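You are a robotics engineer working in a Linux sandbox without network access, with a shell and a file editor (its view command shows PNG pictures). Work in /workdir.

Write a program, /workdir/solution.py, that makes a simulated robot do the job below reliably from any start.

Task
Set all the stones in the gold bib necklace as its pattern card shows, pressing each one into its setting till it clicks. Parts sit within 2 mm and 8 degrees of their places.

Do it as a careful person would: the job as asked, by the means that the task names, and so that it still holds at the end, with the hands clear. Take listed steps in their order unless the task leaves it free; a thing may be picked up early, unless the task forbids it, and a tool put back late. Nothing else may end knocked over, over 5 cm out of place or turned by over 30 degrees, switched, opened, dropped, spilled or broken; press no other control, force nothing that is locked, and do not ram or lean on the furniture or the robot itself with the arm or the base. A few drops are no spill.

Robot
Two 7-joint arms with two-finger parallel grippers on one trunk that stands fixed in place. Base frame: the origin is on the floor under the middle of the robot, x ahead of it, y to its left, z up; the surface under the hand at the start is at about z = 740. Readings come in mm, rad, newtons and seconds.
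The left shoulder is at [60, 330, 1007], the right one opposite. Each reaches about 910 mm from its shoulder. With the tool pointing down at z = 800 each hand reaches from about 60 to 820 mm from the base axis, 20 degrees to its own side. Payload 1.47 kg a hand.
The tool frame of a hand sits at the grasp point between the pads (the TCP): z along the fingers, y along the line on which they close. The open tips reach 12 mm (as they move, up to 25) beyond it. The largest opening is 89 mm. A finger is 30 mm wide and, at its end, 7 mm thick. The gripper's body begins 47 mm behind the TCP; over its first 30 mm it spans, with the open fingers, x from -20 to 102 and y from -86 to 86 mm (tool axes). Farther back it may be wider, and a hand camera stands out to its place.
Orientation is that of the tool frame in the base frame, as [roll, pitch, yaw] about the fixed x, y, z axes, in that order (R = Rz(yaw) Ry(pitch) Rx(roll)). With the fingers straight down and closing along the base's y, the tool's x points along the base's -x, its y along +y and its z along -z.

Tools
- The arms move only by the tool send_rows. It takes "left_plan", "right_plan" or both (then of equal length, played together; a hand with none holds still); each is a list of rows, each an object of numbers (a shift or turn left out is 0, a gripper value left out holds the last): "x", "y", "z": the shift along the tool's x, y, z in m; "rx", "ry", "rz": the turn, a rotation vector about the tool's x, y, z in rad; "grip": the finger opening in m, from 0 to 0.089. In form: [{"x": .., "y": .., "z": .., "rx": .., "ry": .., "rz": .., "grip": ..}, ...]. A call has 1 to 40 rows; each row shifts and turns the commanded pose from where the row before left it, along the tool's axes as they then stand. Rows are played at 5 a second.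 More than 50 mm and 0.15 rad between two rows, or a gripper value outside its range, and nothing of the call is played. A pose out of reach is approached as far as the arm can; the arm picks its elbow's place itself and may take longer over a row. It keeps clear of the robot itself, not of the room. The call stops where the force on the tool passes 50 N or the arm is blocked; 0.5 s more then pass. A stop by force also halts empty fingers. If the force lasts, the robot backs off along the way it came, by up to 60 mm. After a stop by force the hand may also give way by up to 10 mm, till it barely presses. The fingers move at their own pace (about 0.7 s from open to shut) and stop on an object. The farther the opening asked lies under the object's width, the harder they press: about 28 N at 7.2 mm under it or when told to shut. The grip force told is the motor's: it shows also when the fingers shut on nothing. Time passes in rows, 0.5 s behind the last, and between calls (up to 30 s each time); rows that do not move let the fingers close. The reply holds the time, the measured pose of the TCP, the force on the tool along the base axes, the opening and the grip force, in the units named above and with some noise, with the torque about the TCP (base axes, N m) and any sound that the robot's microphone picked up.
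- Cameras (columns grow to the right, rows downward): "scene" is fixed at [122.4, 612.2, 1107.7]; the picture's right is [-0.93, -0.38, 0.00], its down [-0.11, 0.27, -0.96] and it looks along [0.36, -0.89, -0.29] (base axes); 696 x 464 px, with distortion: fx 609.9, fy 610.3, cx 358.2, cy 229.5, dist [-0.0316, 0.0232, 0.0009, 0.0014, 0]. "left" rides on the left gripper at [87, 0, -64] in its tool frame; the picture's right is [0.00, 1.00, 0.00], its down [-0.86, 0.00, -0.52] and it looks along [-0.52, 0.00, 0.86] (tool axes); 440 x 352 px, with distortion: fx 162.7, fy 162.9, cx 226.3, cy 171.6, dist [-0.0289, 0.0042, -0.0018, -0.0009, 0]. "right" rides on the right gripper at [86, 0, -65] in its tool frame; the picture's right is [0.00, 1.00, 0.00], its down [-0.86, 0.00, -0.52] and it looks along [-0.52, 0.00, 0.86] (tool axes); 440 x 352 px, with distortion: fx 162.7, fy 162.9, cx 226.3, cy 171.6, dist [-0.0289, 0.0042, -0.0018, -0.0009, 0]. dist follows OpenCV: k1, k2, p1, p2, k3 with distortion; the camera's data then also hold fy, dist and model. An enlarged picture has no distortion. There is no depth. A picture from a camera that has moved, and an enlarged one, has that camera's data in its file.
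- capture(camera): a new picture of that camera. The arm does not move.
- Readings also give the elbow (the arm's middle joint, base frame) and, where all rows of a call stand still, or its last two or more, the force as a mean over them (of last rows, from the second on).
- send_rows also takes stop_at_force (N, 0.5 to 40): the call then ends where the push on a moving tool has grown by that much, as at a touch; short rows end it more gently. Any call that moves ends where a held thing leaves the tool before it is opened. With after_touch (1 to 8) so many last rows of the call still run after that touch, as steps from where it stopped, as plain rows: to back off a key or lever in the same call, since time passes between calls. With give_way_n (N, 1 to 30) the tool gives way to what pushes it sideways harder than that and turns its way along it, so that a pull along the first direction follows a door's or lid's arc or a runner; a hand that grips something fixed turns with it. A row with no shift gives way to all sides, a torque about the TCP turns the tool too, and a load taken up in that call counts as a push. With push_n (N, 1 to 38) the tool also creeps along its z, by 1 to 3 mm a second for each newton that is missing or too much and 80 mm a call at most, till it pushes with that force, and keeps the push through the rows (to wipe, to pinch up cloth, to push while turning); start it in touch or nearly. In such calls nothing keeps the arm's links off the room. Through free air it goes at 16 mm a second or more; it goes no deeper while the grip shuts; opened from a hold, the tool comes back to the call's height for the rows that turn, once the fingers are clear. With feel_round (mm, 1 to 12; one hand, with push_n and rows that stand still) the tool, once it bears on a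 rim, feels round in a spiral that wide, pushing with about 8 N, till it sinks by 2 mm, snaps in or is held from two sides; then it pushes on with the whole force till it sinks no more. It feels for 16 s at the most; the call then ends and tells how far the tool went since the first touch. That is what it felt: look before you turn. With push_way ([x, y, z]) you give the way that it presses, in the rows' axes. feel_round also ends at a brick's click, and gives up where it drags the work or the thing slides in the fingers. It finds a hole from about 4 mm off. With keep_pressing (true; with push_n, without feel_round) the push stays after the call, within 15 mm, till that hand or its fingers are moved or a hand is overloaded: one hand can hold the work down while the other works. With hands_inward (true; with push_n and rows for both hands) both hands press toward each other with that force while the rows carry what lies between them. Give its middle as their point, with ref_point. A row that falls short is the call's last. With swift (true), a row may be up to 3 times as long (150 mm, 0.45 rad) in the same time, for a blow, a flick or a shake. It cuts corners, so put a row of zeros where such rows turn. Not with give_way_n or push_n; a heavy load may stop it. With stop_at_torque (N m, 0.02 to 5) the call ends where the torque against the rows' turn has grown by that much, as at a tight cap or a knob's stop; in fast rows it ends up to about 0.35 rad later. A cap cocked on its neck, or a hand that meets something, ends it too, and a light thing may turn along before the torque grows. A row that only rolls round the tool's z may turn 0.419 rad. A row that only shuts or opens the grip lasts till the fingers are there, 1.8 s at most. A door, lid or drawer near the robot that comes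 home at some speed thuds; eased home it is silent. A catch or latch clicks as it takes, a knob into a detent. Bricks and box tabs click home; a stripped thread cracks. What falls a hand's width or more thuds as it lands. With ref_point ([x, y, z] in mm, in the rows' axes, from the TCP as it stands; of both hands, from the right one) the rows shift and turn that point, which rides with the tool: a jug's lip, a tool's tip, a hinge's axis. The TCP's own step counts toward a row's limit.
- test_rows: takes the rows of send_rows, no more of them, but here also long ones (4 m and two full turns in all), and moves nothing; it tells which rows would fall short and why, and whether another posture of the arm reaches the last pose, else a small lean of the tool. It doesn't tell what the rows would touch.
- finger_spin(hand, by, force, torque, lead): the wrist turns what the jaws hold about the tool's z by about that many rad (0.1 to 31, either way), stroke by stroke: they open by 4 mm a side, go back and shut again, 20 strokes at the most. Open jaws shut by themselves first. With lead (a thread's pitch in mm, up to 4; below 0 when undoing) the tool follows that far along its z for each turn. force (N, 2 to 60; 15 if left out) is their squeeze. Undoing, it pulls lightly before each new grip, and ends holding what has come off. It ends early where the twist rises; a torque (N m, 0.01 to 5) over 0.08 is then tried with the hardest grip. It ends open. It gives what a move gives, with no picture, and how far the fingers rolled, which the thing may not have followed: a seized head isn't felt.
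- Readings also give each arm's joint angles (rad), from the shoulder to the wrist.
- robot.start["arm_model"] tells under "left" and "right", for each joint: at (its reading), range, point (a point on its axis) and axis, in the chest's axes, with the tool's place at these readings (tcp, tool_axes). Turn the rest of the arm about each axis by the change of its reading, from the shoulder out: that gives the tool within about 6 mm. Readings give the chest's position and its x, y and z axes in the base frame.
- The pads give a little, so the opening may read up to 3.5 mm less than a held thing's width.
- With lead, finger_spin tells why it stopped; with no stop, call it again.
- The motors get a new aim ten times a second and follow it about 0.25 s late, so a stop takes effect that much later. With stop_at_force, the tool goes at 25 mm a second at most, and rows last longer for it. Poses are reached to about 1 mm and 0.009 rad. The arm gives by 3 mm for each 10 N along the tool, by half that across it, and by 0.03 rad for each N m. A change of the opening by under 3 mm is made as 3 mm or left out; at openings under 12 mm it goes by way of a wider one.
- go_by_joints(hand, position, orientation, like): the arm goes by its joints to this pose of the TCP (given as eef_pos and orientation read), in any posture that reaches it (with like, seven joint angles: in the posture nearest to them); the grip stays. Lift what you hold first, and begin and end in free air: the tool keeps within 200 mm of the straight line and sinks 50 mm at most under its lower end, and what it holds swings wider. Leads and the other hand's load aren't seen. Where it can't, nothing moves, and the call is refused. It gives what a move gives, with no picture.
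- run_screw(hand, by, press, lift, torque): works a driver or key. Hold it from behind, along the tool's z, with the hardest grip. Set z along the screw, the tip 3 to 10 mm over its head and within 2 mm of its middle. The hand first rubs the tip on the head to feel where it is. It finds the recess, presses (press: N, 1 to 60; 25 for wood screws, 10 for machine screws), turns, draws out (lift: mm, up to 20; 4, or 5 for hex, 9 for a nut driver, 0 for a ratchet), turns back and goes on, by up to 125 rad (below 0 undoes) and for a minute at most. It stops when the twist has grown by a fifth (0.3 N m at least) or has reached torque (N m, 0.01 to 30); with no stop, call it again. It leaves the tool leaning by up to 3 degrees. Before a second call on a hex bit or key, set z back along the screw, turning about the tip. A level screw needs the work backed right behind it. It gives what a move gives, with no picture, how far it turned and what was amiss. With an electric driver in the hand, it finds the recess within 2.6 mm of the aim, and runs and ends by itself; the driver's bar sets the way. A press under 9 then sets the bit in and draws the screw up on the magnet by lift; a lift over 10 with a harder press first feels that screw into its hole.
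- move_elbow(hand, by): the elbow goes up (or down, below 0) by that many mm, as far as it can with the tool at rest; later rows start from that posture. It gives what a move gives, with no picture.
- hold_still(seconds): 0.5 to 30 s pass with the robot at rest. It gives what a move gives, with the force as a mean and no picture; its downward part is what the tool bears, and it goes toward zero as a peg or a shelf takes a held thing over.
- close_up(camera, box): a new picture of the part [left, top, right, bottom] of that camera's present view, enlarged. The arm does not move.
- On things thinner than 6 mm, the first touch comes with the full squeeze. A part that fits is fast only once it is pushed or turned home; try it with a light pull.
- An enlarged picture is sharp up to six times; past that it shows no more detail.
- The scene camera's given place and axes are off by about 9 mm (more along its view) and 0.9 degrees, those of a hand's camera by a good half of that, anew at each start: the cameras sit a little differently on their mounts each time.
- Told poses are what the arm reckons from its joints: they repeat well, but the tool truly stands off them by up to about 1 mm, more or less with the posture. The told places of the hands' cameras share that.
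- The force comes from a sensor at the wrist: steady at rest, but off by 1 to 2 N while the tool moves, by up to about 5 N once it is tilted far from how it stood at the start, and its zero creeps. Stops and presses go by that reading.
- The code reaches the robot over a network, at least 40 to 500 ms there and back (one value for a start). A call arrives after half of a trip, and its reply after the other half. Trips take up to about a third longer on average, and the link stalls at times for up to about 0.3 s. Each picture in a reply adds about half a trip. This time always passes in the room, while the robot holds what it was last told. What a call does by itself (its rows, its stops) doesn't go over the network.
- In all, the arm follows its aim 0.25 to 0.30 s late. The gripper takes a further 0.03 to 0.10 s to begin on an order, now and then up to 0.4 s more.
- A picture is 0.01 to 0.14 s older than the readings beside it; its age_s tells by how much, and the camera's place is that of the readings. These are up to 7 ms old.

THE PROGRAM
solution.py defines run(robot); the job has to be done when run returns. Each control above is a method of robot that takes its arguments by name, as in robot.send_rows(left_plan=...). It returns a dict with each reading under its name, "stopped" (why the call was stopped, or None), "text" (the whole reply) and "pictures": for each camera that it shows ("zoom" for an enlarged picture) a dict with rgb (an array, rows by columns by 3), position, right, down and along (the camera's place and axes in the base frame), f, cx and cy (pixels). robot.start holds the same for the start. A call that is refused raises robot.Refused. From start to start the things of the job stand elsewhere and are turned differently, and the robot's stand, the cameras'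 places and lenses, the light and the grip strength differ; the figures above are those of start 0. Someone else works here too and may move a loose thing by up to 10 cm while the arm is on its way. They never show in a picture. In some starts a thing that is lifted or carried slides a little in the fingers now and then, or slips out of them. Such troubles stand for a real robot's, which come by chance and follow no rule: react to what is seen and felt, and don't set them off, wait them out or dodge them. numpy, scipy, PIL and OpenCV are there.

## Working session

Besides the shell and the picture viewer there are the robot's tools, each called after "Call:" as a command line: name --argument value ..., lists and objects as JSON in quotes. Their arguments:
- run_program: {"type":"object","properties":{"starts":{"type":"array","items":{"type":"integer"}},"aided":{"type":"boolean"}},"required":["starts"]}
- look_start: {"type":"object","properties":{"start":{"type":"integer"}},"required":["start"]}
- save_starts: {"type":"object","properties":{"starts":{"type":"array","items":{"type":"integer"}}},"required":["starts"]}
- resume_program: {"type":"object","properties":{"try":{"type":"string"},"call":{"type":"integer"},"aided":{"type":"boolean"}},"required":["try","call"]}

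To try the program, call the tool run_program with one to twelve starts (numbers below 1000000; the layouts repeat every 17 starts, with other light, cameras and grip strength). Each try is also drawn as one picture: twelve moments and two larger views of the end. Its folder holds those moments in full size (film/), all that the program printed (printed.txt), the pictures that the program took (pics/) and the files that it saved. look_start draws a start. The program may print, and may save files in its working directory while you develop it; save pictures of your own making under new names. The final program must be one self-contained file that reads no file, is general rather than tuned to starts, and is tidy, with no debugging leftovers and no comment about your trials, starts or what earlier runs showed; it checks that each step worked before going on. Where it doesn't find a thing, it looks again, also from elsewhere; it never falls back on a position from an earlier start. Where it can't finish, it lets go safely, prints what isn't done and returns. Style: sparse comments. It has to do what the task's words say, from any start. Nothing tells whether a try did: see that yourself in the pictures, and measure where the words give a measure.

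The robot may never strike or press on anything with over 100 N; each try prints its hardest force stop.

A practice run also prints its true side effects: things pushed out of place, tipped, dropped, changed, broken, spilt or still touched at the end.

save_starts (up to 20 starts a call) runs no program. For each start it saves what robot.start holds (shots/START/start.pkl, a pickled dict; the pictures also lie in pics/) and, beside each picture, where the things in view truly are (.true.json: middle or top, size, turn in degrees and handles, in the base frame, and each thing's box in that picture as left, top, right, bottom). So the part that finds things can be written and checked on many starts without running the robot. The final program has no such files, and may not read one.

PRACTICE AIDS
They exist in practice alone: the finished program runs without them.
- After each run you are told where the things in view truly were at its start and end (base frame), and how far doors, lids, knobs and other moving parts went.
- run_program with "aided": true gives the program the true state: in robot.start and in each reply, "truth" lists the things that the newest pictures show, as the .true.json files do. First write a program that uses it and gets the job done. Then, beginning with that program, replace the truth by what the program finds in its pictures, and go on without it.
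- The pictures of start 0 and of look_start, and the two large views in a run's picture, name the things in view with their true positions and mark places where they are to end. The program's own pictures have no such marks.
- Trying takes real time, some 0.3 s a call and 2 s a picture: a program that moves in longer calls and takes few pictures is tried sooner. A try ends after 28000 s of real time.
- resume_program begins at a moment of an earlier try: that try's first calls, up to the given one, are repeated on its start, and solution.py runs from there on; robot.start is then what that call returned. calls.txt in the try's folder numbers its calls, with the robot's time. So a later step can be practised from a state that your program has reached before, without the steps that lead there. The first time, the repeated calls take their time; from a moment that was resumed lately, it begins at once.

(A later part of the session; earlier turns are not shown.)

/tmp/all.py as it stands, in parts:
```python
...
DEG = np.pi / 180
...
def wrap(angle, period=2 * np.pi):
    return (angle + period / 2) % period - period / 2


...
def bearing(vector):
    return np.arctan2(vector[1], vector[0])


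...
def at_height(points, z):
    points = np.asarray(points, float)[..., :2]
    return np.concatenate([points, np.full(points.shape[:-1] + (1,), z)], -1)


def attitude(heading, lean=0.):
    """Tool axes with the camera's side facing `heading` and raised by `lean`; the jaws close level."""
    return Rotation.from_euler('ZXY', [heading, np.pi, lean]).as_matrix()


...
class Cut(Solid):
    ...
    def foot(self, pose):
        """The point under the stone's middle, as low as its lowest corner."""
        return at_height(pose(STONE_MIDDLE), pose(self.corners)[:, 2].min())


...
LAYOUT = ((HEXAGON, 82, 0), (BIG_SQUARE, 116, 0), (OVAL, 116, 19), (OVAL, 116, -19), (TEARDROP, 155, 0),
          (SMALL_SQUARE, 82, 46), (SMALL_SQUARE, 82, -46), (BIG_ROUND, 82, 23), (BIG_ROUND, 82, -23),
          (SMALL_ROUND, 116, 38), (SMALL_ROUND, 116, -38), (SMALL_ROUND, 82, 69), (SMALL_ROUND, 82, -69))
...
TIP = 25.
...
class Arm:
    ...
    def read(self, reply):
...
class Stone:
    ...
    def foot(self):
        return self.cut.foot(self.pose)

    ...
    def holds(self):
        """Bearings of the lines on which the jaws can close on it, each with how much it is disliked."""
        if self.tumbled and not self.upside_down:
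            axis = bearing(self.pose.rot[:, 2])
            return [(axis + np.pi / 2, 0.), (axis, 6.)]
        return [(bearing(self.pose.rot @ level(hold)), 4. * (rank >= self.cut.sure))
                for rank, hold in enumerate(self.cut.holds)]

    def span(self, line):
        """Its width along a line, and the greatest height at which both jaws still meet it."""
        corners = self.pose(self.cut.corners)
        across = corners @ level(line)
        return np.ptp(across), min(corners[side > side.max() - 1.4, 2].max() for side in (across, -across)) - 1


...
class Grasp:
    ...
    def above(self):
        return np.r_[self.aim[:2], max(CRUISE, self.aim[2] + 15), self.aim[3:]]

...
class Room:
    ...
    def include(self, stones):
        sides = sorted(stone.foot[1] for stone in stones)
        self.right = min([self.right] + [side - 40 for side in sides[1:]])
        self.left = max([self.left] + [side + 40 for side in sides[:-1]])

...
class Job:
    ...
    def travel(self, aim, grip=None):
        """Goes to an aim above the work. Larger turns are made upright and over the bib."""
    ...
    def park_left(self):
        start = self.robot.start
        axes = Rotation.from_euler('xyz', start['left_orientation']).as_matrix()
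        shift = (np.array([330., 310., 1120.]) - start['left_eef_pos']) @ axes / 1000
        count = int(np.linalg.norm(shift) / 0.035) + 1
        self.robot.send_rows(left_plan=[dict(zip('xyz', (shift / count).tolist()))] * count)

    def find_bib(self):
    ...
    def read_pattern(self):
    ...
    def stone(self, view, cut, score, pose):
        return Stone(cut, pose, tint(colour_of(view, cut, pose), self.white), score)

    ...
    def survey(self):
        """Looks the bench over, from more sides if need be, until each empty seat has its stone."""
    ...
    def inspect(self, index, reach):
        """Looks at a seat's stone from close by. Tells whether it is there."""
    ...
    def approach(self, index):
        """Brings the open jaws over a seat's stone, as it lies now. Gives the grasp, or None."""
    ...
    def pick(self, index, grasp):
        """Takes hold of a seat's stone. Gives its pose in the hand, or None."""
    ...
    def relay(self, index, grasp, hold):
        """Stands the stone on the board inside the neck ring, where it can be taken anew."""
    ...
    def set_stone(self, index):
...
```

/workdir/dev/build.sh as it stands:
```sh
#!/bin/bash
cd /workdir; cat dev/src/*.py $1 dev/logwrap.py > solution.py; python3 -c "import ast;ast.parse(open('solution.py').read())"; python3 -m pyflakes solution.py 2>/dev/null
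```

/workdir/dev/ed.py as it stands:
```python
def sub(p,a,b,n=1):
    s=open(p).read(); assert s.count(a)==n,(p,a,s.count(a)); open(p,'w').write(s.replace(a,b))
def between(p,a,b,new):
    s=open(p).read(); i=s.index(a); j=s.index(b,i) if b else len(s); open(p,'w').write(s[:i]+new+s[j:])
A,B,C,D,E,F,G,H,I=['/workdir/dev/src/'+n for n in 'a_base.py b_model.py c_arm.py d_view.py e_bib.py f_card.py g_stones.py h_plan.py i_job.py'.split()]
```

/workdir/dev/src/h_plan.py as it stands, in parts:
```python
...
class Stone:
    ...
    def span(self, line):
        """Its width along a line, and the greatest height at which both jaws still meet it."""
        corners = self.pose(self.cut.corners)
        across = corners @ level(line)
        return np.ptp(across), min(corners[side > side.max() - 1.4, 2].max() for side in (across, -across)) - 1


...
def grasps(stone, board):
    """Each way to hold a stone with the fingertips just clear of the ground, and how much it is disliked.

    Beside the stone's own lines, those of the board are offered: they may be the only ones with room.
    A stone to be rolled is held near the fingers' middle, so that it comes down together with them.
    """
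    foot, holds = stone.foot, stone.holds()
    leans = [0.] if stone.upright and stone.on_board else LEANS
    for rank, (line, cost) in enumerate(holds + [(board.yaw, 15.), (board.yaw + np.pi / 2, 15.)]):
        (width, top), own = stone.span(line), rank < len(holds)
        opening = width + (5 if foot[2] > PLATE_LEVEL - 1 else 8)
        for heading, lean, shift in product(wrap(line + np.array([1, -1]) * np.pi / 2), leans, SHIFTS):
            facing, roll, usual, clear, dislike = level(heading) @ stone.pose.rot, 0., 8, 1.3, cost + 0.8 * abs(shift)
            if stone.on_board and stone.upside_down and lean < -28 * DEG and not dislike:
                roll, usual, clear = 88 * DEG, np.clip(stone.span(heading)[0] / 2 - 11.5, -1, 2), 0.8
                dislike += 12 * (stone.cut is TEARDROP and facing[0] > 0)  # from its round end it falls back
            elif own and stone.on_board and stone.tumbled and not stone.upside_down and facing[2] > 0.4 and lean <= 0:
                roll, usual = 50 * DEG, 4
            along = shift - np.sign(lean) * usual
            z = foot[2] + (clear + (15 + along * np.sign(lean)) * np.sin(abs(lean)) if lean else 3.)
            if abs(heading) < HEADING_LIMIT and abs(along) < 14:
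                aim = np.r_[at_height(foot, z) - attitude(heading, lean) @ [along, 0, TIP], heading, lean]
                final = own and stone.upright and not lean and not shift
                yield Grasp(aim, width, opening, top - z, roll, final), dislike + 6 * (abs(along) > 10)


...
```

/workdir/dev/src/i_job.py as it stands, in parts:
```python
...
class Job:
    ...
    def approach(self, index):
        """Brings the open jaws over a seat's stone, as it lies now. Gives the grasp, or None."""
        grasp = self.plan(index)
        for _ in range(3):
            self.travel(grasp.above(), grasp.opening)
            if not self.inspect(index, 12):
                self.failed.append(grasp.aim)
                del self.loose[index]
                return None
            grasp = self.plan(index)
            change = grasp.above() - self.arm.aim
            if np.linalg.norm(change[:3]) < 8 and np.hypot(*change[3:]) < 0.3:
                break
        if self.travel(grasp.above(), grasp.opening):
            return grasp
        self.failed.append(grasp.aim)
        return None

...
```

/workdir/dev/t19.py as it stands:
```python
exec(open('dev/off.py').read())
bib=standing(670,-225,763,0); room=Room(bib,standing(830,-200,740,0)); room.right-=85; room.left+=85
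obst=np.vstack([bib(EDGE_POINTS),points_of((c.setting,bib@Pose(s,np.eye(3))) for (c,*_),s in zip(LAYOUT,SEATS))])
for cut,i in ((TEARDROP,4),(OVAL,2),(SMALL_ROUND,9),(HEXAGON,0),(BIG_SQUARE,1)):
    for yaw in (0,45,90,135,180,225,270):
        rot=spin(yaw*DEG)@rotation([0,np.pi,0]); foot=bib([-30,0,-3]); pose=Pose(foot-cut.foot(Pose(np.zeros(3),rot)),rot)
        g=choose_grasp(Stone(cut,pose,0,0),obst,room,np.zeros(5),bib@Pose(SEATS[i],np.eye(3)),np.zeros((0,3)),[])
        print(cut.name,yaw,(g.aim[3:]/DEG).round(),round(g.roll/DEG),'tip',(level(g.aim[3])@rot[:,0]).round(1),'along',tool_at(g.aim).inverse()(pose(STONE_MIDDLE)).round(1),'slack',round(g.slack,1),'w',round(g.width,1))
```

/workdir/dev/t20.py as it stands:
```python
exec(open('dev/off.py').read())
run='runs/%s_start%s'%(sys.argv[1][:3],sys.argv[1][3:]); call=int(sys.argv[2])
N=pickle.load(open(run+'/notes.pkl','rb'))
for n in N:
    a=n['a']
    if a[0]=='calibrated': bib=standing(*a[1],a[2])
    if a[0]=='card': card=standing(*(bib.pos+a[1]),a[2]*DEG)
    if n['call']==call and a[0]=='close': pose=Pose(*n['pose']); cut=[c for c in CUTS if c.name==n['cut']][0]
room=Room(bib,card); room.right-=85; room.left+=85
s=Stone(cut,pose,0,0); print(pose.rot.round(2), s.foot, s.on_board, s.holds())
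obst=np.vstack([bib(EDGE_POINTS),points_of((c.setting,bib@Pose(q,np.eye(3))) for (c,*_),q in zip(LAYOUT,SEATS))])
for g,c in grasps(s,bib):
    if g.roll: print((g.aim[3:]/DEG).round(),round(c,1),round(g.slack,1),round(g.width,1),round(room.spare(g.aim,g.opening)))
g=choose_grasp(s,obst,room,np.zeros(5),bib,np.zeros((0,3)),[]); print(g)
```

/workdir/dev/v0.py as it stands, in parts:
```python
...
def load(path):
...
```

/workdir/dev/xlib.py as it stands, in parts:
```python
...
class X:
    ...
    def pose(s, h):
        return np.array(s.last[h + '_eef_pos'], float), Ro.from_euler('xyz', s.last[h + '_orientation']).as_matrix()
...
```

```bash
cd /workdir; grep -v "  load\|swivel\|track\|HEARD\|landed\|setting\|in hand\|inspect" runs/018_start163/notes.txt | awk '/LAID 3/{f=1} f' | grep -v "teardrop\|round\|square" | grep -A0 "oval\|picked\|set down\|STOP" | head -48 | cut -c1-190; echo; grep -v "  load\|swivel\|track\|landed\|setting\|in hand" runs/018_start157/notes.txt | awk '/LAID 12/{f=1} f' | head -50 | cut -c1-190
```

```text
[243 445s] LAID 3 oval -78 -121 True [ 593.4 -297.9  782.2]
[251 454s] close oval 0.631 [ 597.56 -314.51  739.81] [-0.22  1.82 -0.19] 177.329
--
[257 468s] close oval 0.585 [ 596.61 -312.37  739.82] [-0.95  2.14 -4.18] 178.060
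--
[262 483s] picked [-89.55   0.  ] [ 0.12 -0.33 -0.42] -0.124 [ 4.85  0.18 15.94] False 0.000 True 0.000 7.479
[265 490s] set down [ 641.5 -169.1  787.6] True
[269 496s] close oval 0.669 [ 641.9  -174.76  759.9 ] [ 0.88 -0.47 -0.1 ] 178.877
[272 503s] picked [34.91  0.  ] [ 0.1  -0.34 -0.1 ] -0.084 [ 0.19 -0.27 16.35] False 0.000 True 0.000 7.533
[275 510s] set down [ 641.3 -174.3  787.7] True
[281 522s] close oval 0.646 [ 640.65 -174.11  759.91] [-0.36  0.18 -0.09] 179.130
[283 527s] close oval 0.529 [ 640.76 -172.92  759.7 ] [ 0.11  1.19 -0.3 ] 176.908
[286 536s] picked [-90.21 -30.  ] [ 0.09 -0.01  0.05] -0.046 [-1.63  0.04 22.07] False 88.000 True 0.000 2.462
[292 552s] set down [ 639.2 -187.9  786.2] True
[298 566s] close oval 0.673 [ 644.85 -149.01  759.92] [ 3.77 15.53 -0.08] 179.224
[300 572s] close oval 0.557 [ 644.5  -150.16  759.68] [-0.35 -1.15 -0.32] 176.617
[303 580s] picked [ 77.91 -30.  ] [-0.87  0.39  0.07] -0.060 [-1.8   0.87 22.15] False 88.000 True 0.000 2.501
[306 589s] set down [ 639.3 -187.2  785.8] True
[312 602s] close oval 0.063 [ 642.72 -151.87  760.  ] [ 1.58 12.62 -0.  ] 0.000
[322 614s] close oval 0.367 [ 634.76 -134.34  761.08] [-1.06  0.12  1.08] 37.818
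--
[327 627s] close oval 0.620 [ 636.03 -135.43  761.13] [ 1.27 -1.09  1.13] 178.988
[330 635s] picked [-23.03   0.  ] [ 0.07 -0.67  0.27] 0.354 [-0.21 -0.56 16.74] False 0.000 True 0.000 7.514
[333 642s] set down [ 641.3 -174.2  789.2] True
[339 651s] close oval 0.679 [ 640.85 -173.48  759.89] [-0.13  0.8  -0.11] 178.873
[342 659s] picked [0.46 0.  ] [-0.45  0.28 -0.49] -0.040 [ 0.51  0.25 15.95] False 0.000 True 0.000 7.596
[345 667s] set down [ 641.  -175.1  787.5] True
--
[358 692s] picked [ 95.13 -10.  ] [ 0.39  0.27 -1.12] -0.150 [ 8.02 -0.45 26.41] False 0.000 True 0.000 3.984
[359 696s] STOP send_rows stopped in row 14 (right hand): the held thing left the tool; the commanded pose is now the measured one
--
[385 760s] picked [ 49.49 -30.  ] [ 0.01  0.35 -0.22] -0.042 [-0.36  0.15 21.07] False 88.000 True 0.000 3.229
[391 775s] set down [ 691.4 -187.   785.8] True
--
[419 841s] picked [ 92.13 -20.  ] [-0.08 -0.03  0.34] 0.004 [-3.62  0.08 18.91] False 50.000 True 0.000 7.035
[424 852s] set down [ 692.3 -183.9  788.7] True
[435 879s] picked [-94.79   0.  ] [ 0.07 -0.08  0.6 ] 0.000 [-0.07  0.09 28.6 ] True 0.000 True 0.000 3.500
--
[459 924s] picked [ 94.85 -20.  ] [-0.37 -0.25 -0.32] -0.000 [ 9.35  0.32 28.1 ] False 0.000 True 0.000 2.806
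[462 932s] set down [ 693.3 -174.3  789.3] True
[469 945s] picked [4.93 0.  ] [ 0.13 -0.51 -0.3 ] -0.000 [-0.09 -0.53 27.7 ] True 0.000 True 0.000 3.500
--
[495 990s] picked [-93.9 -20. ] [ 0.4   0.14 -0.62] 0.400 [ 9.16  0.37 27.85] False 0.000 True 0.000 2.806
[498 998s] set down [ 688.7 -181.8  789.2] True
[505 1010s] picked [-2.96  0.  ] [ 0.25 -0.03 -0.2 ] 0.000 [-0.3  -0.11 27.8 ] True 0.000 True 0.000 3.500
--
[531 1053s] picked [-29.  10.] [-0.02 -0.02  0.28] -0.335 [-8.44 -0.06 27.76] False 0.000 True 0.000 3.984
[534 1060s] set down [ 691.4 -181.7  788.5] True

[665 1059s] LAID 12 small round -148 -91 True [ 565.  -258.6  798.4]
[668 1066s] HEARD thud, thud
[673 1066s] close small round 0.131 [775.85 -49.21 740.  ] [-0.48  0.09  0.  ] 0.000
[674 1066s] close small round 0.135 [ 786.66 -293.68  740.  ] [ 0.48 -0.2   0.  ] 0.000
[675 1066s] close small round 0.132 [515.77  45.59 744.  ] [ 0.23 -0.33  0.  ] 0.000
[676 1066s] close small round 0.136 [536.42 128.37 744.  ] [ 6.85 -7.29  0.  ] 0.000
[677 1066s] close small round 0.143 [763.37 149.52 744.  ] [-0.52  6.3   0.  ] 0.000
[679 1066s] close small round 0.126 [775.92 -49.13 740.  ] [-0.21 -0.17  0.  ] 0.000
[680 1066s] close small round 0.615 [ 684.39 -249.32  759.99] [-0.65  0.55 -0.01] 152.538
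[683 1066s] survey 8 {12: ([684.0, -249.0, 760.0], 0.61)}
[685 1085s] close small round 0.430 [ 689.17 -255.67  767.13] [ 4.78 -6.35  2.33] 139.396
[685 1085s] inspect 12 0.430 0.613
[688 1092s] picked [-27.92   0.  ] [ 0.13 -0.13  0.17] -13.896 [ 3.16 -0.12 16.38] False 0.000 False 0.000 8.981
[698 1099s] close small round 0.129 [775.29 -49.36 740.  ] [-0.68  0.05  0.  ] 0.000
[699 1099s] close small round 0.164 [ 786.53 -293.97  740.  ] [ 1.31 -0.46  0.  ] 0.000
[700 1099s] close small round 0.187 [531.76 145.92 744.  ] [2.61 8.91 0.  ] 0.000
[701 1099s] close small round 0.150 [763.08 148.9  744.  ] [-0.72  6.52  0.  ] 0.000
[703 1099s] close small round 0.126 [775.62 -49.13 740.  ] [-0.06  0.79  0.  ] 0.000
[704 1099s] close small round 0.140 [ 779.14 -294.05  740.  ] [-0.56 -0.32  0.  ] 0.000
[707 1099s] close small round 0.163 [ 786.69 -293.92  740.  ] [ 1.2  -0.37  0.  ] 0.000
[708 1099s] survey 8 {}
[714 1115s] close small round 0.135 [776.56 -53.26 740.  ] [-6.52 -5.32  0.  ] 0.000
[715 1115s] close small round 0.152 [ 714.53 -323.37  740.  ] [-4.78 -2.61  0.  ] 0.000
[716 1115s] close small round 0.154 [708.35  69.55 744.  ] [-0.25  0.12  0.  ] 0.000
[717 1115s] close small round 0.146 [ 721.53 -394.58  744.  ] [1.63 6.34 0.  ] 0.000
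[718 1115s] close small round 0.175 [530.09 137.45 744.  ] [-0.02  6.63  0.  ] 0.000
[719 1115s] close small round 0.117 [762.19 144.69 744.  ] [-0.68  4.93  0.  ] 0.000
[721 1115s] close small round 0.133 [776.57 -53.24 740.  ] [-6.51 -5.41  0.  ] 0.000
[724 1115s] survey 8 {}
[731 1133s] close small round 0.159 [530.14 140.97 744.  ] [0.65 0.34 0.  ] 0.000
[732 1133s] close small round 0.146 [ 783.82 -298.06  740.  ] [-0.74  0.07  0.  ] 0.000
[733 1133s] close small round 0.148 [764.84 149.72 744.  ] [-0.19  5.14  0.  ] 0.000
[735 1133s] close small round 0.115 [ 731.01 -232.55  760.  ] [-1.75  0.09  0.  ] 0.000
[736 1133s] close small round 0.151 [ 785.36 -298.2   740.  ] [ 1.81 -0.06  0.  ] 0.000
[737 1133s] close small round 0.528 [ 681.17 -249.11  759.76] [-3.8  -0.05 -0.24] 176.495
[740 1133s] survey 8 {12: ([681.0, -249.0, 760.0], 0.53)}
[742 1152s] close small round 0.483 [ 684.49 -256.68  764.71] [ 3.32 -7.57 -0.09] 128.456
[742 1152s] inspect 12 0.483 0.072
[746 1161s] close small round 0.182 [ 690.42 -242.08  764.8 ] [ 5.94 14.6  -0.  ] 0.000
[746 1161s] inspect 12 0.182 0.832
[752 1169s] close small round 0.124 [775.97 -50.6  740.  ] [-0.11 -1.84  0.  ] 0.000
[753 1169s] close small round 0.138 [ 779.09 -293.33  740.  ] [-6.07 -0.36  0.  ] 0.000
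[754 1169s] close small round 0.150 [515.74  45.87 744.  ] [ 0.16 -0.4   0.  ] 0.000
[755 1169s] close small round 0.177 [531.96 146.22 744.  ] [3.   9.53 0.  ] 0.000
[756 1169s] close small round 0.150 [763.35 149.78 744.  ] [-0.52  6.56  0.  ] 0.000
[758 1169s] close small round 0.134 [774.9  -48.87 740.  ] [-1.13  1.47  0.  ] 0.000
[759 1169s] close small round 0.152 [ 786.64 -293.23  740.  ] [ 7.2  -0.05  0.  ] 0.000
[760 1169s] close small round 0.620 [ 684.64 -248.6   760.01] [-0.51  0.88  0.01] 152.794
[763 1169s] survey 8 {12: ([685.0, -249.0, 760.0], 0.62)}
[772 1186s] survey 8 {12: ([685.0, -249.0, 760.0], 0.62)}
```

```bash
cd /workdir; cat > dev/t22.py <<'EOF'
import sys,glob,pickle,numpy as np
np.set_printoptions(suppress=True,precision=1,linewidth=200)
cut=sys.argv[1]
for run in sorted(glob.glob('runs/01[6-9]_*')+glob.glob('runs/02*')):
    N=pickle.load(open(run+'/notes.pkl','rb')); last=None; pend=None
    for n in N:
        a=n['a']
        if a[0]=='calibrated': O=a[1]
        if a[0]=='close' and n['cut']==cut and a[2]>0.4:
            last=n
            if pend: print(pend,'-> t%.0f'%a[5],(a[3]-O)[:2].round()); pend=None
        if a[0]=='close' and n['cut']!=cut: last=None
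        if a[0]=='STOP' and pend: pend+=' STOP '+a[2][30:60]
        if a[0]=='set down' and pend: pend+=f' down {a[1][2]:.1f}'
        if a[0]=='picked' and last and last['a'][5]>150 and a[6]>70:
            R,p=last['pose'][1],last['pose'][0]; h=np.radians(a[1][0]); f=np.array([np.cos(h),np.sin(h),0])@R
            pend=f"{run[5:8]}{run[14:]} {n['call']} t{last['a'][5]:.0f} s{last['a'][2]:.2f} hd {a[1][0]:.0f} f{f[0]:.0f} miss {a[2]} dw {a[3]:.1f} hold {a[4]} roll {a[6]:.0f} {int(a[7])}"
EOF
python3 dev/t22.py oval | grep -v "^016"
```

```text
017128 72 t177 s0.58 hd 67 f-1 miss [0.8 0.1 0.4] dw 0.0 hold [-2.   0.  22.8] roll 88 1 down 786.3 -> t92 [-16.  17.]
017128 101 t178 s0.58 hd -20 f1 miss [-0.5  0.2  0.3] dw 0.1 hold [ 0.7  0.  21.3] roll 88 1 down 786.5 -> t178 [-26.  32.]
017128 114 t177 s0.55 hd 56 f-1 miss [-0.2  0.2  0. ] dw 0.1 hold [-1.9  0.  22.3] roll 92 1 down 785.4 -> t92 [-14.  16.]
017128 142 t177 s0.54 hd -17 f1 miss [0.4 0.4 0.2] dw 0.0 hold [-0.   0.  21.6] roll 92 1 down 785.6 -> t179 [-32.  41.]
017128 156 t177 s0.46 hd -51 f1 miss [0.1 0.2 0.3] dw 0.1 hold [-1.5 -0.  22.4] roll 88 1 down 786.5 -> t91 [-12.  14.]
017128 180 t177 s0.55 hd -15 f1 miss [ 0.3 -0.1  0. ] dw 0.0 hold [-0.1  0.  21.5] roll 88 1 down 786.3 -> t169 [-17.  49.]
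017128 194 t178 s0.45 hd -85 f1 miss [0.4 0.  0.3] dw 0.1 hold [-1.8 -0.  22.5] roll 92 1 down 785.5 -> t91 [-18.  17.]
017128 222 t177 s0.56 hd 8 f-1 miss [-1.9  0.2  1.4] dw 0.0 hold [ 1.5  0.  21.7] roll 92 1 down 785.4 -> t178 [-29.  35.]
017128 237 t178 s0.46 hd -82 f1 miss [-0.2  0.1 -0.4] dw 0.1 hold [-2.   0.  21.9] roll 88 1 down 786.3 -> t178 [-25.  46.]
017128 253 t178 s0.59 hd 36 f-1 miss [-5.8 -4.6 20.2] dw 8.3 hold [14.7  0.  36.1] roll 88 0 -> t177 [-25.  46.]
017128 272 t178 s0.54 hd 35 f-1 miss [-6.  -0.9 23.9] dw 8.4 hold [12.1  0.  41.1] roll 92 0 -> t177 [-25.  47.]
017128 290 t178 s0.57 hd 35 f-1 miss [-4.4 -2.3 23.9] dw 8.4 hold [13.7  0.  40.6] roll 92 0 -> t177 [-25.  46.]
017128 309 t178 s0.55 hd 35 f-1 miss [-6.9 -1.6 20.3] dw 8.4 hold [11.7  0.  37.4] roll 88 0 -> t177 [-25.  46.]
017128 329 t178 s0.55 hd 35 f-1 miss [-6.3 -1.5 18.4] dw 7.6 hold [12.6  0.  35. ] roll 88 0 -> t177 [-25.  47.]
017128 347 t178 s0.55 hd 35 f-1 miss [-4.7 -0.  24.6] dw 7.7 hold [10.8 -0.  42.5] roll 92 0 -> t178 [-25.  46.]
017128 365 t178 s0.56 hd 35 f-1 miss [-5.1 -2.8 18.5] dw 7.6 hold [12.6  0.  35.2] roll 92 0 -> t178 [-24.  47.]
017128 385 t178 s0.57 hd 35 f-1 miss [-5.8 -1.8 23.1] dw 7.6 hold [12.2  0.1 40.2] roll 88 0 -> t177 [-25.  47.]
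017128 401 t178 s0.54 hd 35 f-1 miss [-4.9 -0.9 22.9] dw 8.3 hold [13.1  0.  39.8] roll 88 0 -> t177 [-25.  46.]
017128 420 t178 s0.56 hd 35 f-1 miss [-4.5 -1.3 23.3] dw 7.6 hold [10.8  0.1 41.1] roll 92 0 -> t178 [-25.  47.]
017128 441 t178 s0.57 hd 36 f-1 miss [-4.5  1.  24.7] dw 8.3 hold [12.4  0.  42.2] roll 92 0 -> t177 [-25.  46.]
017128 458 t178 s0.55 hd 36 f-1 miss [-4.4 -2.  23.4] dw 8.3 hold [11.1  0.  41. ] roll 88 0 -> t177 [-25.  47.]
017128 479 t178 s0.57 hd 35 f-1 miss [-6.6 -2.4 21.9] dw 7.6 hold [14.8  0.1 37.9] roll 88 0 -> t177 [-25.  47.]
017128 496 t178 s0.54 hd 35 f-1 miss [-4.4 -2.6 24. ] dw 7.7 hold [11.7  0.  41.5] roll 92 0 -> t177 [-25.  47.]
017128 516 t178 s0.55 hd 35 f-1 miss [-4.2 -1.3 23.2] dw 7.7 hold [12.8  0.  40.3] roll 92 0 -> t177 [-25.  47.]
017128 534 t178 s0.57 hd 35 f-1 miss [-4.9 -1.7 23.9] dw 8.3 hold [11.5  0.  41.4] roll 88 0 -> t178 [-25.  47.]
017128 552 t178 s0.55 hd 35 f-1 miss [-4.2 -0.9 22.1] dw 7.7 hold [12.1  0.  39.4] roll 88 0 -> t177 [-25.  47.]
017128 572 t178 s0.54 hd 35 f-1 miss [-5.3 -1.9 22.8] dw 7.7 hold [11.5  0.  40.2] roll 92 0 -> t178 [-25.  46.]
017128 589 t178 s0.56 hd 35 f-1 miss [-5.5 -0.4 20.6] dw 8.3 hold [12.2  0.1 37.7] roll 92 0 -> t177 [-25.  46.]
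017128 608 t178 s0.55 hd 35 f-1 miss [-5.3 -1.8 22.6] dw 8.3 hold [11.4  0.1 40. ] roll 88 0 -> t178 [-25.  47.]
017128 625 t178 s0.57 hd 35 f-1 miss [-4.2 -1.5 23.4] dw 8.3 hold [13.   0.  40.5] roll 88 0 -> t178 [-25.  47.]
017128 644 t177 s0.56 hd 35 f-1 miss [-5.3  0.2 24.1] dw 7.6 hold [11.   0.  41.9] roll 92 0 -> t178 [-25.  47.]
017128 662 t178 s0.56 hd 36 f-1 miss [-4.7 -1.3 24. ] dw 8.4 hold [13.5 -0.  40.9] roll 92 0 -> t178 [-25.  46.]
017128 680 t178 s0.55 hd 35 f-1 miss [-5.  -1.5 23.5] dw 7.6 hold [11.5  0.1 41. ] roll 88 0 -> t177 [-25.  46.]
017128 698 t177 s0.54 hd 35 f-1 miss [-3.9 -1.6 23.6] dw 8.3 hold [12.9  0.1 40.7] roll 88 0 -> t177 [-25.  47.]
017128 716 t178 s0.57 hd 35 f-1 miss [-5.  -2.3 23.6] dw 8.4 hold [11.8  0.  40.9] roll 92 0 -> t177 [-25.  47.]
017128 736 t178 s0.55 hd 35 f-1 miss [-4.8 -1.  24. ] dw 7.7 hold [13.4  0.  40.8] roll 92 0 -> t177 [-25.  47.]
017128 753 t178 s0.55 hd 35 f-1 miss [-4.6 -1.8 23.2] dw 7.6 hold [11.   0.  40.8] roll 88 0 -> t177 [-25.  46.]
017128 771 t178 s0.55 hd 36 f-1 miss [-3.8 -1.5 24.2] dw 7.6 hold [13.1  0.  41.2] roll 88 0 -> t177 [-25.  47.]
017128 789 t178 s0.56 hd 36 f-1 miss [-4.8 -0.5 23.9] dw 8.3 hold [10.8  0.  41.7] roll 92 0 -> t177 [-25.  47.]
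017128 807 t178 s0.55 hd 35 f-1 miss [-5.5 -2.2 23. ] dw 8.3 hold [14.3  0.1 39.3] roll 92 0 -> t178 [-25.  47.]
017128 824 t179 s0.57 hd 35 f1 miss [-6.3 -3.2 22.4] dw 7.6 hold [12.7  0.1 39.3] roll 88 0 -> t177 [-25.  47.]
017128 842 t178 s0.56 hd 35 f-1 miss [-4.2 -1.1 24.2] dw 7.7 hold [13.1  0.  41.3] roll 88 0 -> t177 [-26.  47.]
01737 69 t178 s0.61 hd -82 f1 miss [-0.5  0.  -0.1] dw -0.0 hold [-1.9 -0.  22.2] roll 88 1 down 785.8 -> t92 [-15.  16.]
01737 93 t178 s0.60 hd 10 f-1 miss [-0.1  0.3  0.2] dw -0.0 hold [ 0.2 -0.  21.5] roll 88 1 down 785.9 -> t179 [-26.  36.]
01737 106 t177 s0.57 hd 88 f-1 miss [ 0.2 -0.2  3.4] dw -14.8 hold [ 0.  -0.  25.1] roll 92 0 -> t179 [-19.  18.]
01737 115 t178 s0.61 hd -103 f1 miss [ 0.1  0.  -0.5] dw -0.0 hold [-0.2 -0.  20.9] roll 92 1 down 784.8 -> t178 [-22.  33.]
01737 128 t178 s0.60 hd -27 f1 miss [ 0.6 -0.2  0.7] dw -0.4 hold [-2.1  0.  23.2] roll 88 1 down 786.0 -> t92 [-13.  18.]
01737 152 t178 s0.59 hd -18 f1 miss [ 0.7 -0.2  0.2] dw -0.0 hold [-0.5 -0.  21.9] roll 88 1 down 785.9 -> t177 [-29.  44.]
01737 165 t176 s0.51 hd -74 f1 miss [-0.1  0.5 -0.3] dw -0.1 hold [-1.5 -0.1 21.6] roll 92 1 down 784.9 -> t95 [-17.  46.]
01737 198 t178 s0.58 hd 4 f-1 miss [-0.1  0.1  0.2] dw -0.0 hold [ 0.3  0.  21.6] roll 92 1 down 785.0 -> t179 [-31.  46.]
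01737 211 t177 s0.55 hd 57 f-1 miss [0.4 0.5 3.5] dw -14.8 hold [-0.6 -0.  25.6] roll 88 0 -> t0 [-33. -17.]
01737 244 t178 s0.58 hd 44 f1 miss [ 0.   0.1 -0.4] dw -0.4 hold [-0.2  0.  21.2] roll 88 1 down 786.0 -> t179 [-25.  44.]
01737 256 t178 s0.55 hd -78 f1 miss [0.4 0.4 0.7] dw -0.0 hold [-1.3  0.  22.8] roll 92 1 down 784.8 -> t92 [-43.  20.]
01737 280 t178 s0.59 hd -18 f1 miss [-0.  -0.1 -0.1] dw -0.0 hold [ 0.1  0.  21.4] roll 92 1 down 785.1 -> t178 [-33.  35.]
01737 293 t178 s0.56 hd -62 f1 miss [ 0.6  0.2 -0.2] dw -0.0 hold [-2.  -0.  22.3] roll 88 1 down 785.9 -> t89 [-35.  19.]
01737 317 t178 s0.63 hd -91 f1 miss [-0.3 -0.2 -0.4] dw -0.1 hold [-0.2 -0.1 21.2] roll 88 1 down 786.0 -> t179 [-24.  45.]
01737 330 t177 s0.54 hd 86 f-1 miss [0.4 1.8 5.6] dw -16.1 hold [-0.6  0.1 28. ] roll 92 0 -> t170 [-23.  40.]
01737 339 t178 s0.57 hd -92 f1 miss [-0.2  0.3  0.1] dw -0.1 hold [ 0.4 -0.  21.4] roll 92 1 down 784.9 -> t180 [-28.  46.]
01737 351 t177 s0.56 hd 58 f-1 miss [1.  1.3 2.7] dw -1.2 hold [-1.9 -0.  25.4] roll 88 1 STOP  the held thing left the tool; down 812.8 -> t179 [-33.  44.]
01737 362 t178 s0.60 hd 41 f-1 miss [ 0.3 -0.7  3.6] dw -1.2 hold [ 2.1  0.  24.4] roll 88 1 down 785.9 -> t179 [-30.  45.]
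01737 374 t177 s0.56 hd 57 f-1 miss [0.2 1.3 2.3] dw -1.2 hold [-1.8  0.  24.8] roll 92 1 STOP  the held thing left the tool; down 812.6 -> t178 [  0. 157.]
01737 441 t178 s0.61 hd -13 f1 miss [-0.3 -0.2  0.1] dw -0.0 hold [ 0.5 -0.  21.4] roll 92 1 down 785.0 -> t178 [-31.  40.]
01737 453 t178 s0.55 hd -62 f1 miss [ 0.2 -0.3 -0.2] dw -0.1 hold [-2.3 -0.1 22.4] roll 88 1 down 785.9 -> t90 [-35.  20.]
01737 477 t177 s0.56 hd 96 f-1 miss [ 0.3 -0.2  0. ] dw -0.0 hold [ 0.4  0.  21.2] roll 88 1 down 786.0 -> t179 [-28.  36.]
01737 490 t177 s0.57 hd 87 f-1 miss [0.5 2.3 5.7] dw -15.1 hold [-1.   0.1 28.3] roll 92 0 -> t170 [-27.  32.]
01737 499 t179 s0.60 hd -91 f1 miss [ 0.4 -0.2 -0.3] dw -0.0 hold [-0.2  0.  21.3] roll 92 1 down 785.0 -> t179 [-32.  46.]
01737 512 t177 s0.60 hd 47 f-1 miss [0.9 0.9 2.5] dw -1.3 hold [-1.7  0.  25. ] roll 88 1 STOP  the held thing left the tool; down 812.3 -> t88 [-27.   2.]
01737 534 t178 s0.60 hd -9 f1 miss [-0.3 -0.1  0.2] dw -0.0 hold [ 0.5  0.  21.5] roll 88 1 down 786.0 -> t179 [-31.  43.]
01737 546 t178 s0.58 hd -68 f1 miss [-0.3  0.1 -0.1] dw -0.0 hold [-1.6 -0.  22.2] roll 92 1 down 784.9 -> t90 [-35.  19.]
01737 571 t177 s0.56 hd 94 f-1 miss [ 0.2  0.4 -0.4] dw -0.0 hold [-0.4  0.  21.2] roll 92 1 down 785.0 -> t178 [-22.  35.]
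01737 584 t178 s0.57 hd 30 f-1 miss [ 0.1 -0.  -0.3] dw -0.1 hold [-2.1  0.1 22. ] roll 88 1 down 785.9 -> t91 [-13.  16.]
01737 608 t178 s0.60 hd -16 f1 miss [ 0.5 -0.2 -0. ] dw -0.0 hold [-0.3  0.  21.6] roll 88 1 down 785.8 -> t178 [-31.  33.]
01737 620 t178 s0.59 hd -44 f1 miss [0.1 0.2 0.2] dw -0.0 hold [-1.7  0.  22.4] roll 92 1 down 784.8 -> t92 [-11.  16.]
018160 312 t177 s0.59 hd -90 f1 miss [-0.3  0.1  0.2] dw -0.0 hold [-1.7 -0.  22.2] roll 88 1 down 786.2 -> t90 [-13.   4.]
018163 286 t177 s0.53 hd -90 f1 miss [ 0.1 -0.   0. ] dw -0.0 hold [-1.6 -0.  22.1] roll 88 1 down 786.2 -> t179 [-24.  25.]
018163 303 t177 s0.56 hd 78 f-1 miss [-0.9  0.4  0.1] dw -0.1 hold [-1.8  0.1 22.1] roll 88 1 down 785.8 -> t179 [-33.  39.]
018163 735 t177 s0.56 hd -90 f1 miss [-0.  -0.5  0.4] dw -0.0 hold [-1.9 -0.  22.7] roll 88 1 down 786.0 -> t166 [-23.  34.]
018163 779 t177 s0.54 hd -90 f1 miss [-0.4  0.2 -0.3] dw -0.0 hold [-1.7 -0.  21.6] roll 88 1 down 786.1 -> t179 [-26.  18.]
018163 796 t176 s0.51 hd 71 f-1 miss [ 0.2 -0.4  0.7] dw -0.0 hold [-1.1  0.  22.4] roll 88 1 down 785.9 -> t179 [-29.  18.]
018163 812 t176 s0.56 hd 64 f-1 miss [-0.2  0.4 -0. ] dw -0.0 hold [-1.9  0.  22.1] roll 88 1 down 785.8 -> t165 [-30.  34.]
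018163 859 t177 s0.53 hd -90 f1 miss [-0.   0.2  0.1] dw -0.0 hold [-1.5 -0.  22. ] roll 88 1 down 785.8 -> t179 [-28.  39.]
018163 886 t177 s0.48 hd -98 f1 miss [ 0.4 -0.   3.5] dw 7.9 hold [-0. -0. 25.] roll 88 0 -> t177 [-29.  40.]
018163 895 t177 s0.48 hd -98 f1 miss [-0.3  0.7  3.3] dw 7.8 hold [ 0.5 -0.  24.6] roll 88 0 -> t180 [-27.  38.]
018163 934 t176 s0.51 hd -90 f1 miss [0.3 0.5 0. ] dw -0.0 hold [-1.2  0.  21.7] roll 88 1 down 786.0 -> t179 [-30.  36.]
```

```bash
cd /workdir; cat > /tmp/e.py <<'EOF'
exec(open('/workdir/dev/ed.py').read())
sub(H,"""        return np.ptp(across), min(corners[side > side.max() - 1.4, 2].max() for side in (across, -across)) - 1
""","""        top = min(corners[side > side.max() - 1.4, 2].max() for side in (across, -across)) - 1
        return np.ptp(across), max(top, self.foot[2] + 7) if self.tumbled else top
""")
sub(H,"np.clip(stone.span(heading)[0] / 2 - 11.5, -1, 2), 0.8","np.clip(stone.span(heading)[0] / 2 - 12.5, -1.5, 1.5), 0.5")
sub(I,"""            if np.linalg.norm(change[:3]) < 8 and np.hypot(*change[3:]) < 0.3:
                break
""","""            if grasp.roll or (np.linalg.norm(change[:3]) < 8 and np.hypot(*change[3:]) < 0.3):
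                break
""")
EOF
python3 /tmp/e.py; python3 dev/t20.py 018150 317 | tail -1; python3 dev/t19.py | head -14
cat > dev/x4.py <<'EOF'


def _grab(job, index, heading, lean, along, clear, roll):
    s = job.loose[index]; w = s.span(heading + np.pi / 2)[0]
    z = s.foot[2] + (clear + (15 + along * np.sign(lean)) * np.sin(abs(lean)) if lean else 3.)
    g = Grasp(np.r_[at_height(s.foot, z) - attitude(heading, lean) @ [along, 0, TIP], heading, lean], w, w + 8, 5., roll, False)
    job.travel(g.above(), g.opening)
    hold = job.pick(index, g)
    if index not in job.loose: job.loose[index] = s
    if hold: job.relay(index, g, hold)

def _see(job, index):
    job.failed = [np.zeros(5)]
    s = job.loose[index]
    job.travel(np.r_[at_height(s.foot, 830) - [20, 0, 0], 0, 0], 50)
    ok = job.inspect(index, 28)
    job.failed = []; job.shunned = []
    if not ok:
        del job.loose[index]; job.survey()
    return job.loose[index]

def _work(job):
    job.park_left(); job.find_bib(); job.read_pattern(); job.survey()
    job.room.include(job.loose.values())
    job.arm.linkage.elbow_limit = min(job.arm.linkage.elbow_limit, job.room.right + 150)
    for index in (2, 4):
        g = job.approach(index); g.final = False; job.relay(index, g, job.pick(index, g))
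        stories = []; used = 0
        while used < 26:
            s = _see(job, index); used += 1
            axis = bearing(s.pose.rot[:, 2])
            if s.upside_down or not s.on_board:
                story = []; job.failed = []; job.shunned = []
                for k in range(8):
                    if index not in job.loose: job.survey()
                    g = job.approach(index)
                    if not g: story.append('?'); continue
                    s = job.loose[index]
                    if s.upright and s.on_board: story.append('OK'); break
                    h = job.pick(index, g); used += 1
                    story.append(f't{s.pose.tilt / DEG:.0f}' + ('R' if g.roll else 'r') + ('' if h else 'X'))
                    if h and not job.relay(index, g, h): del job.loose[index]; story.append('slip')
                if index not in job.loose: job.survey()
                stories.append(' '.join(story))
            elif s.tumbled:
                heading = wrap(axis + np.pi)
                if abs(abs(heading) - 1.4) < 0.5: _grab(job, index, heading, -20 * DEG, 4, 1.3, 62 * DEG)
                else: _grab(job, index, wrap(axis, np.pi), 0., 0, 0, 0.)
            else:
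                heading = wrap(s.holds()[0][0] + np.pi / 2, np.pi)
                _grab(job, index, heading, -30 * DEG, 8, 1.3, 88 * DEG)
        print(LAYOUT[index][0].name, ' | '.join(stories))
        job.set_stone(index)
    job.todo = [i for i in job.todo if i in (2, 4)]
Job.work = _work
EOF
dev/build.sh dev/x4.py
```

```text
Grasp(aim=array([ 641.955, -270.267,  789.864,    1.575,   -0.349]), width=np.float64(25.825598150318), opening=np.float64(33.825598150318), slack=np.float64(1.937778423417626), roll=0.8726646259971648, final=np.False_, lift=np.float64(0.0))
teardrop 0 [0. 0.] 0 tip -1.0 along [ 0.   0.  21.6] slack 7.5 w 20.0
teardrop 45 [ 45. -30.] 88 tip -1.0 along [ 1.9  0.  25.8] slack 3.2 w 20.0
teardrop 90 [ 90. -30.] 88 tip -1.0 along [ 2.   0.  25.8] slack 3.2 w 20.0
teardrop 135 [-45. -30.] 88 tip 1.0 along [ 2.   0.  25.8] slack 3.2 w 20.0
teardrop 180 [0. 0.] 0 tip 1.0 along [ 0.   0.  21.6] slack 7.5 w 20.0
teardrop 225 [ 45. -30.] 88 tip 1.0 along [ 1.9  0.  25.8] slack 3.2 w 20.0
teardrop 270 [-90. -30.] 88 tip -1.0 along [ 1.9  0.  25.8] slack 3.2 w 20.0
oval 0 [0. 0.] 0 tip -1.0 along [ 0.   0.  21.6] slack 7.5 w 16.0
oval 45 [ 45. -30.] 88 tip -1.0 along [-0.3  0.  27.1] slack 1.7 w 16.0
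oval 90 [-90. -30.] 88 tip 1.0 along [-0.3  0.  27.1] slack 1.7 w 16.0
oval 135 [-45. -30.] 88 tip 1.0 along [-0.3  0.  27.1] slack 1.7 w 16.0
oval 180 [0. 0.] 0 tip 1.0 along [ 0.   0.  21.6] slack 7.5 w 16.0
oval 225 [ 45. -30.] 88 tip 1.0 along [-0.3  0.  27.1] slack 1.7 w 16.0
oval 270 [ 90. -30.] 88 tip 1.0 along [-0.3  0.  27.1] slack 1.7 w 16.0
```

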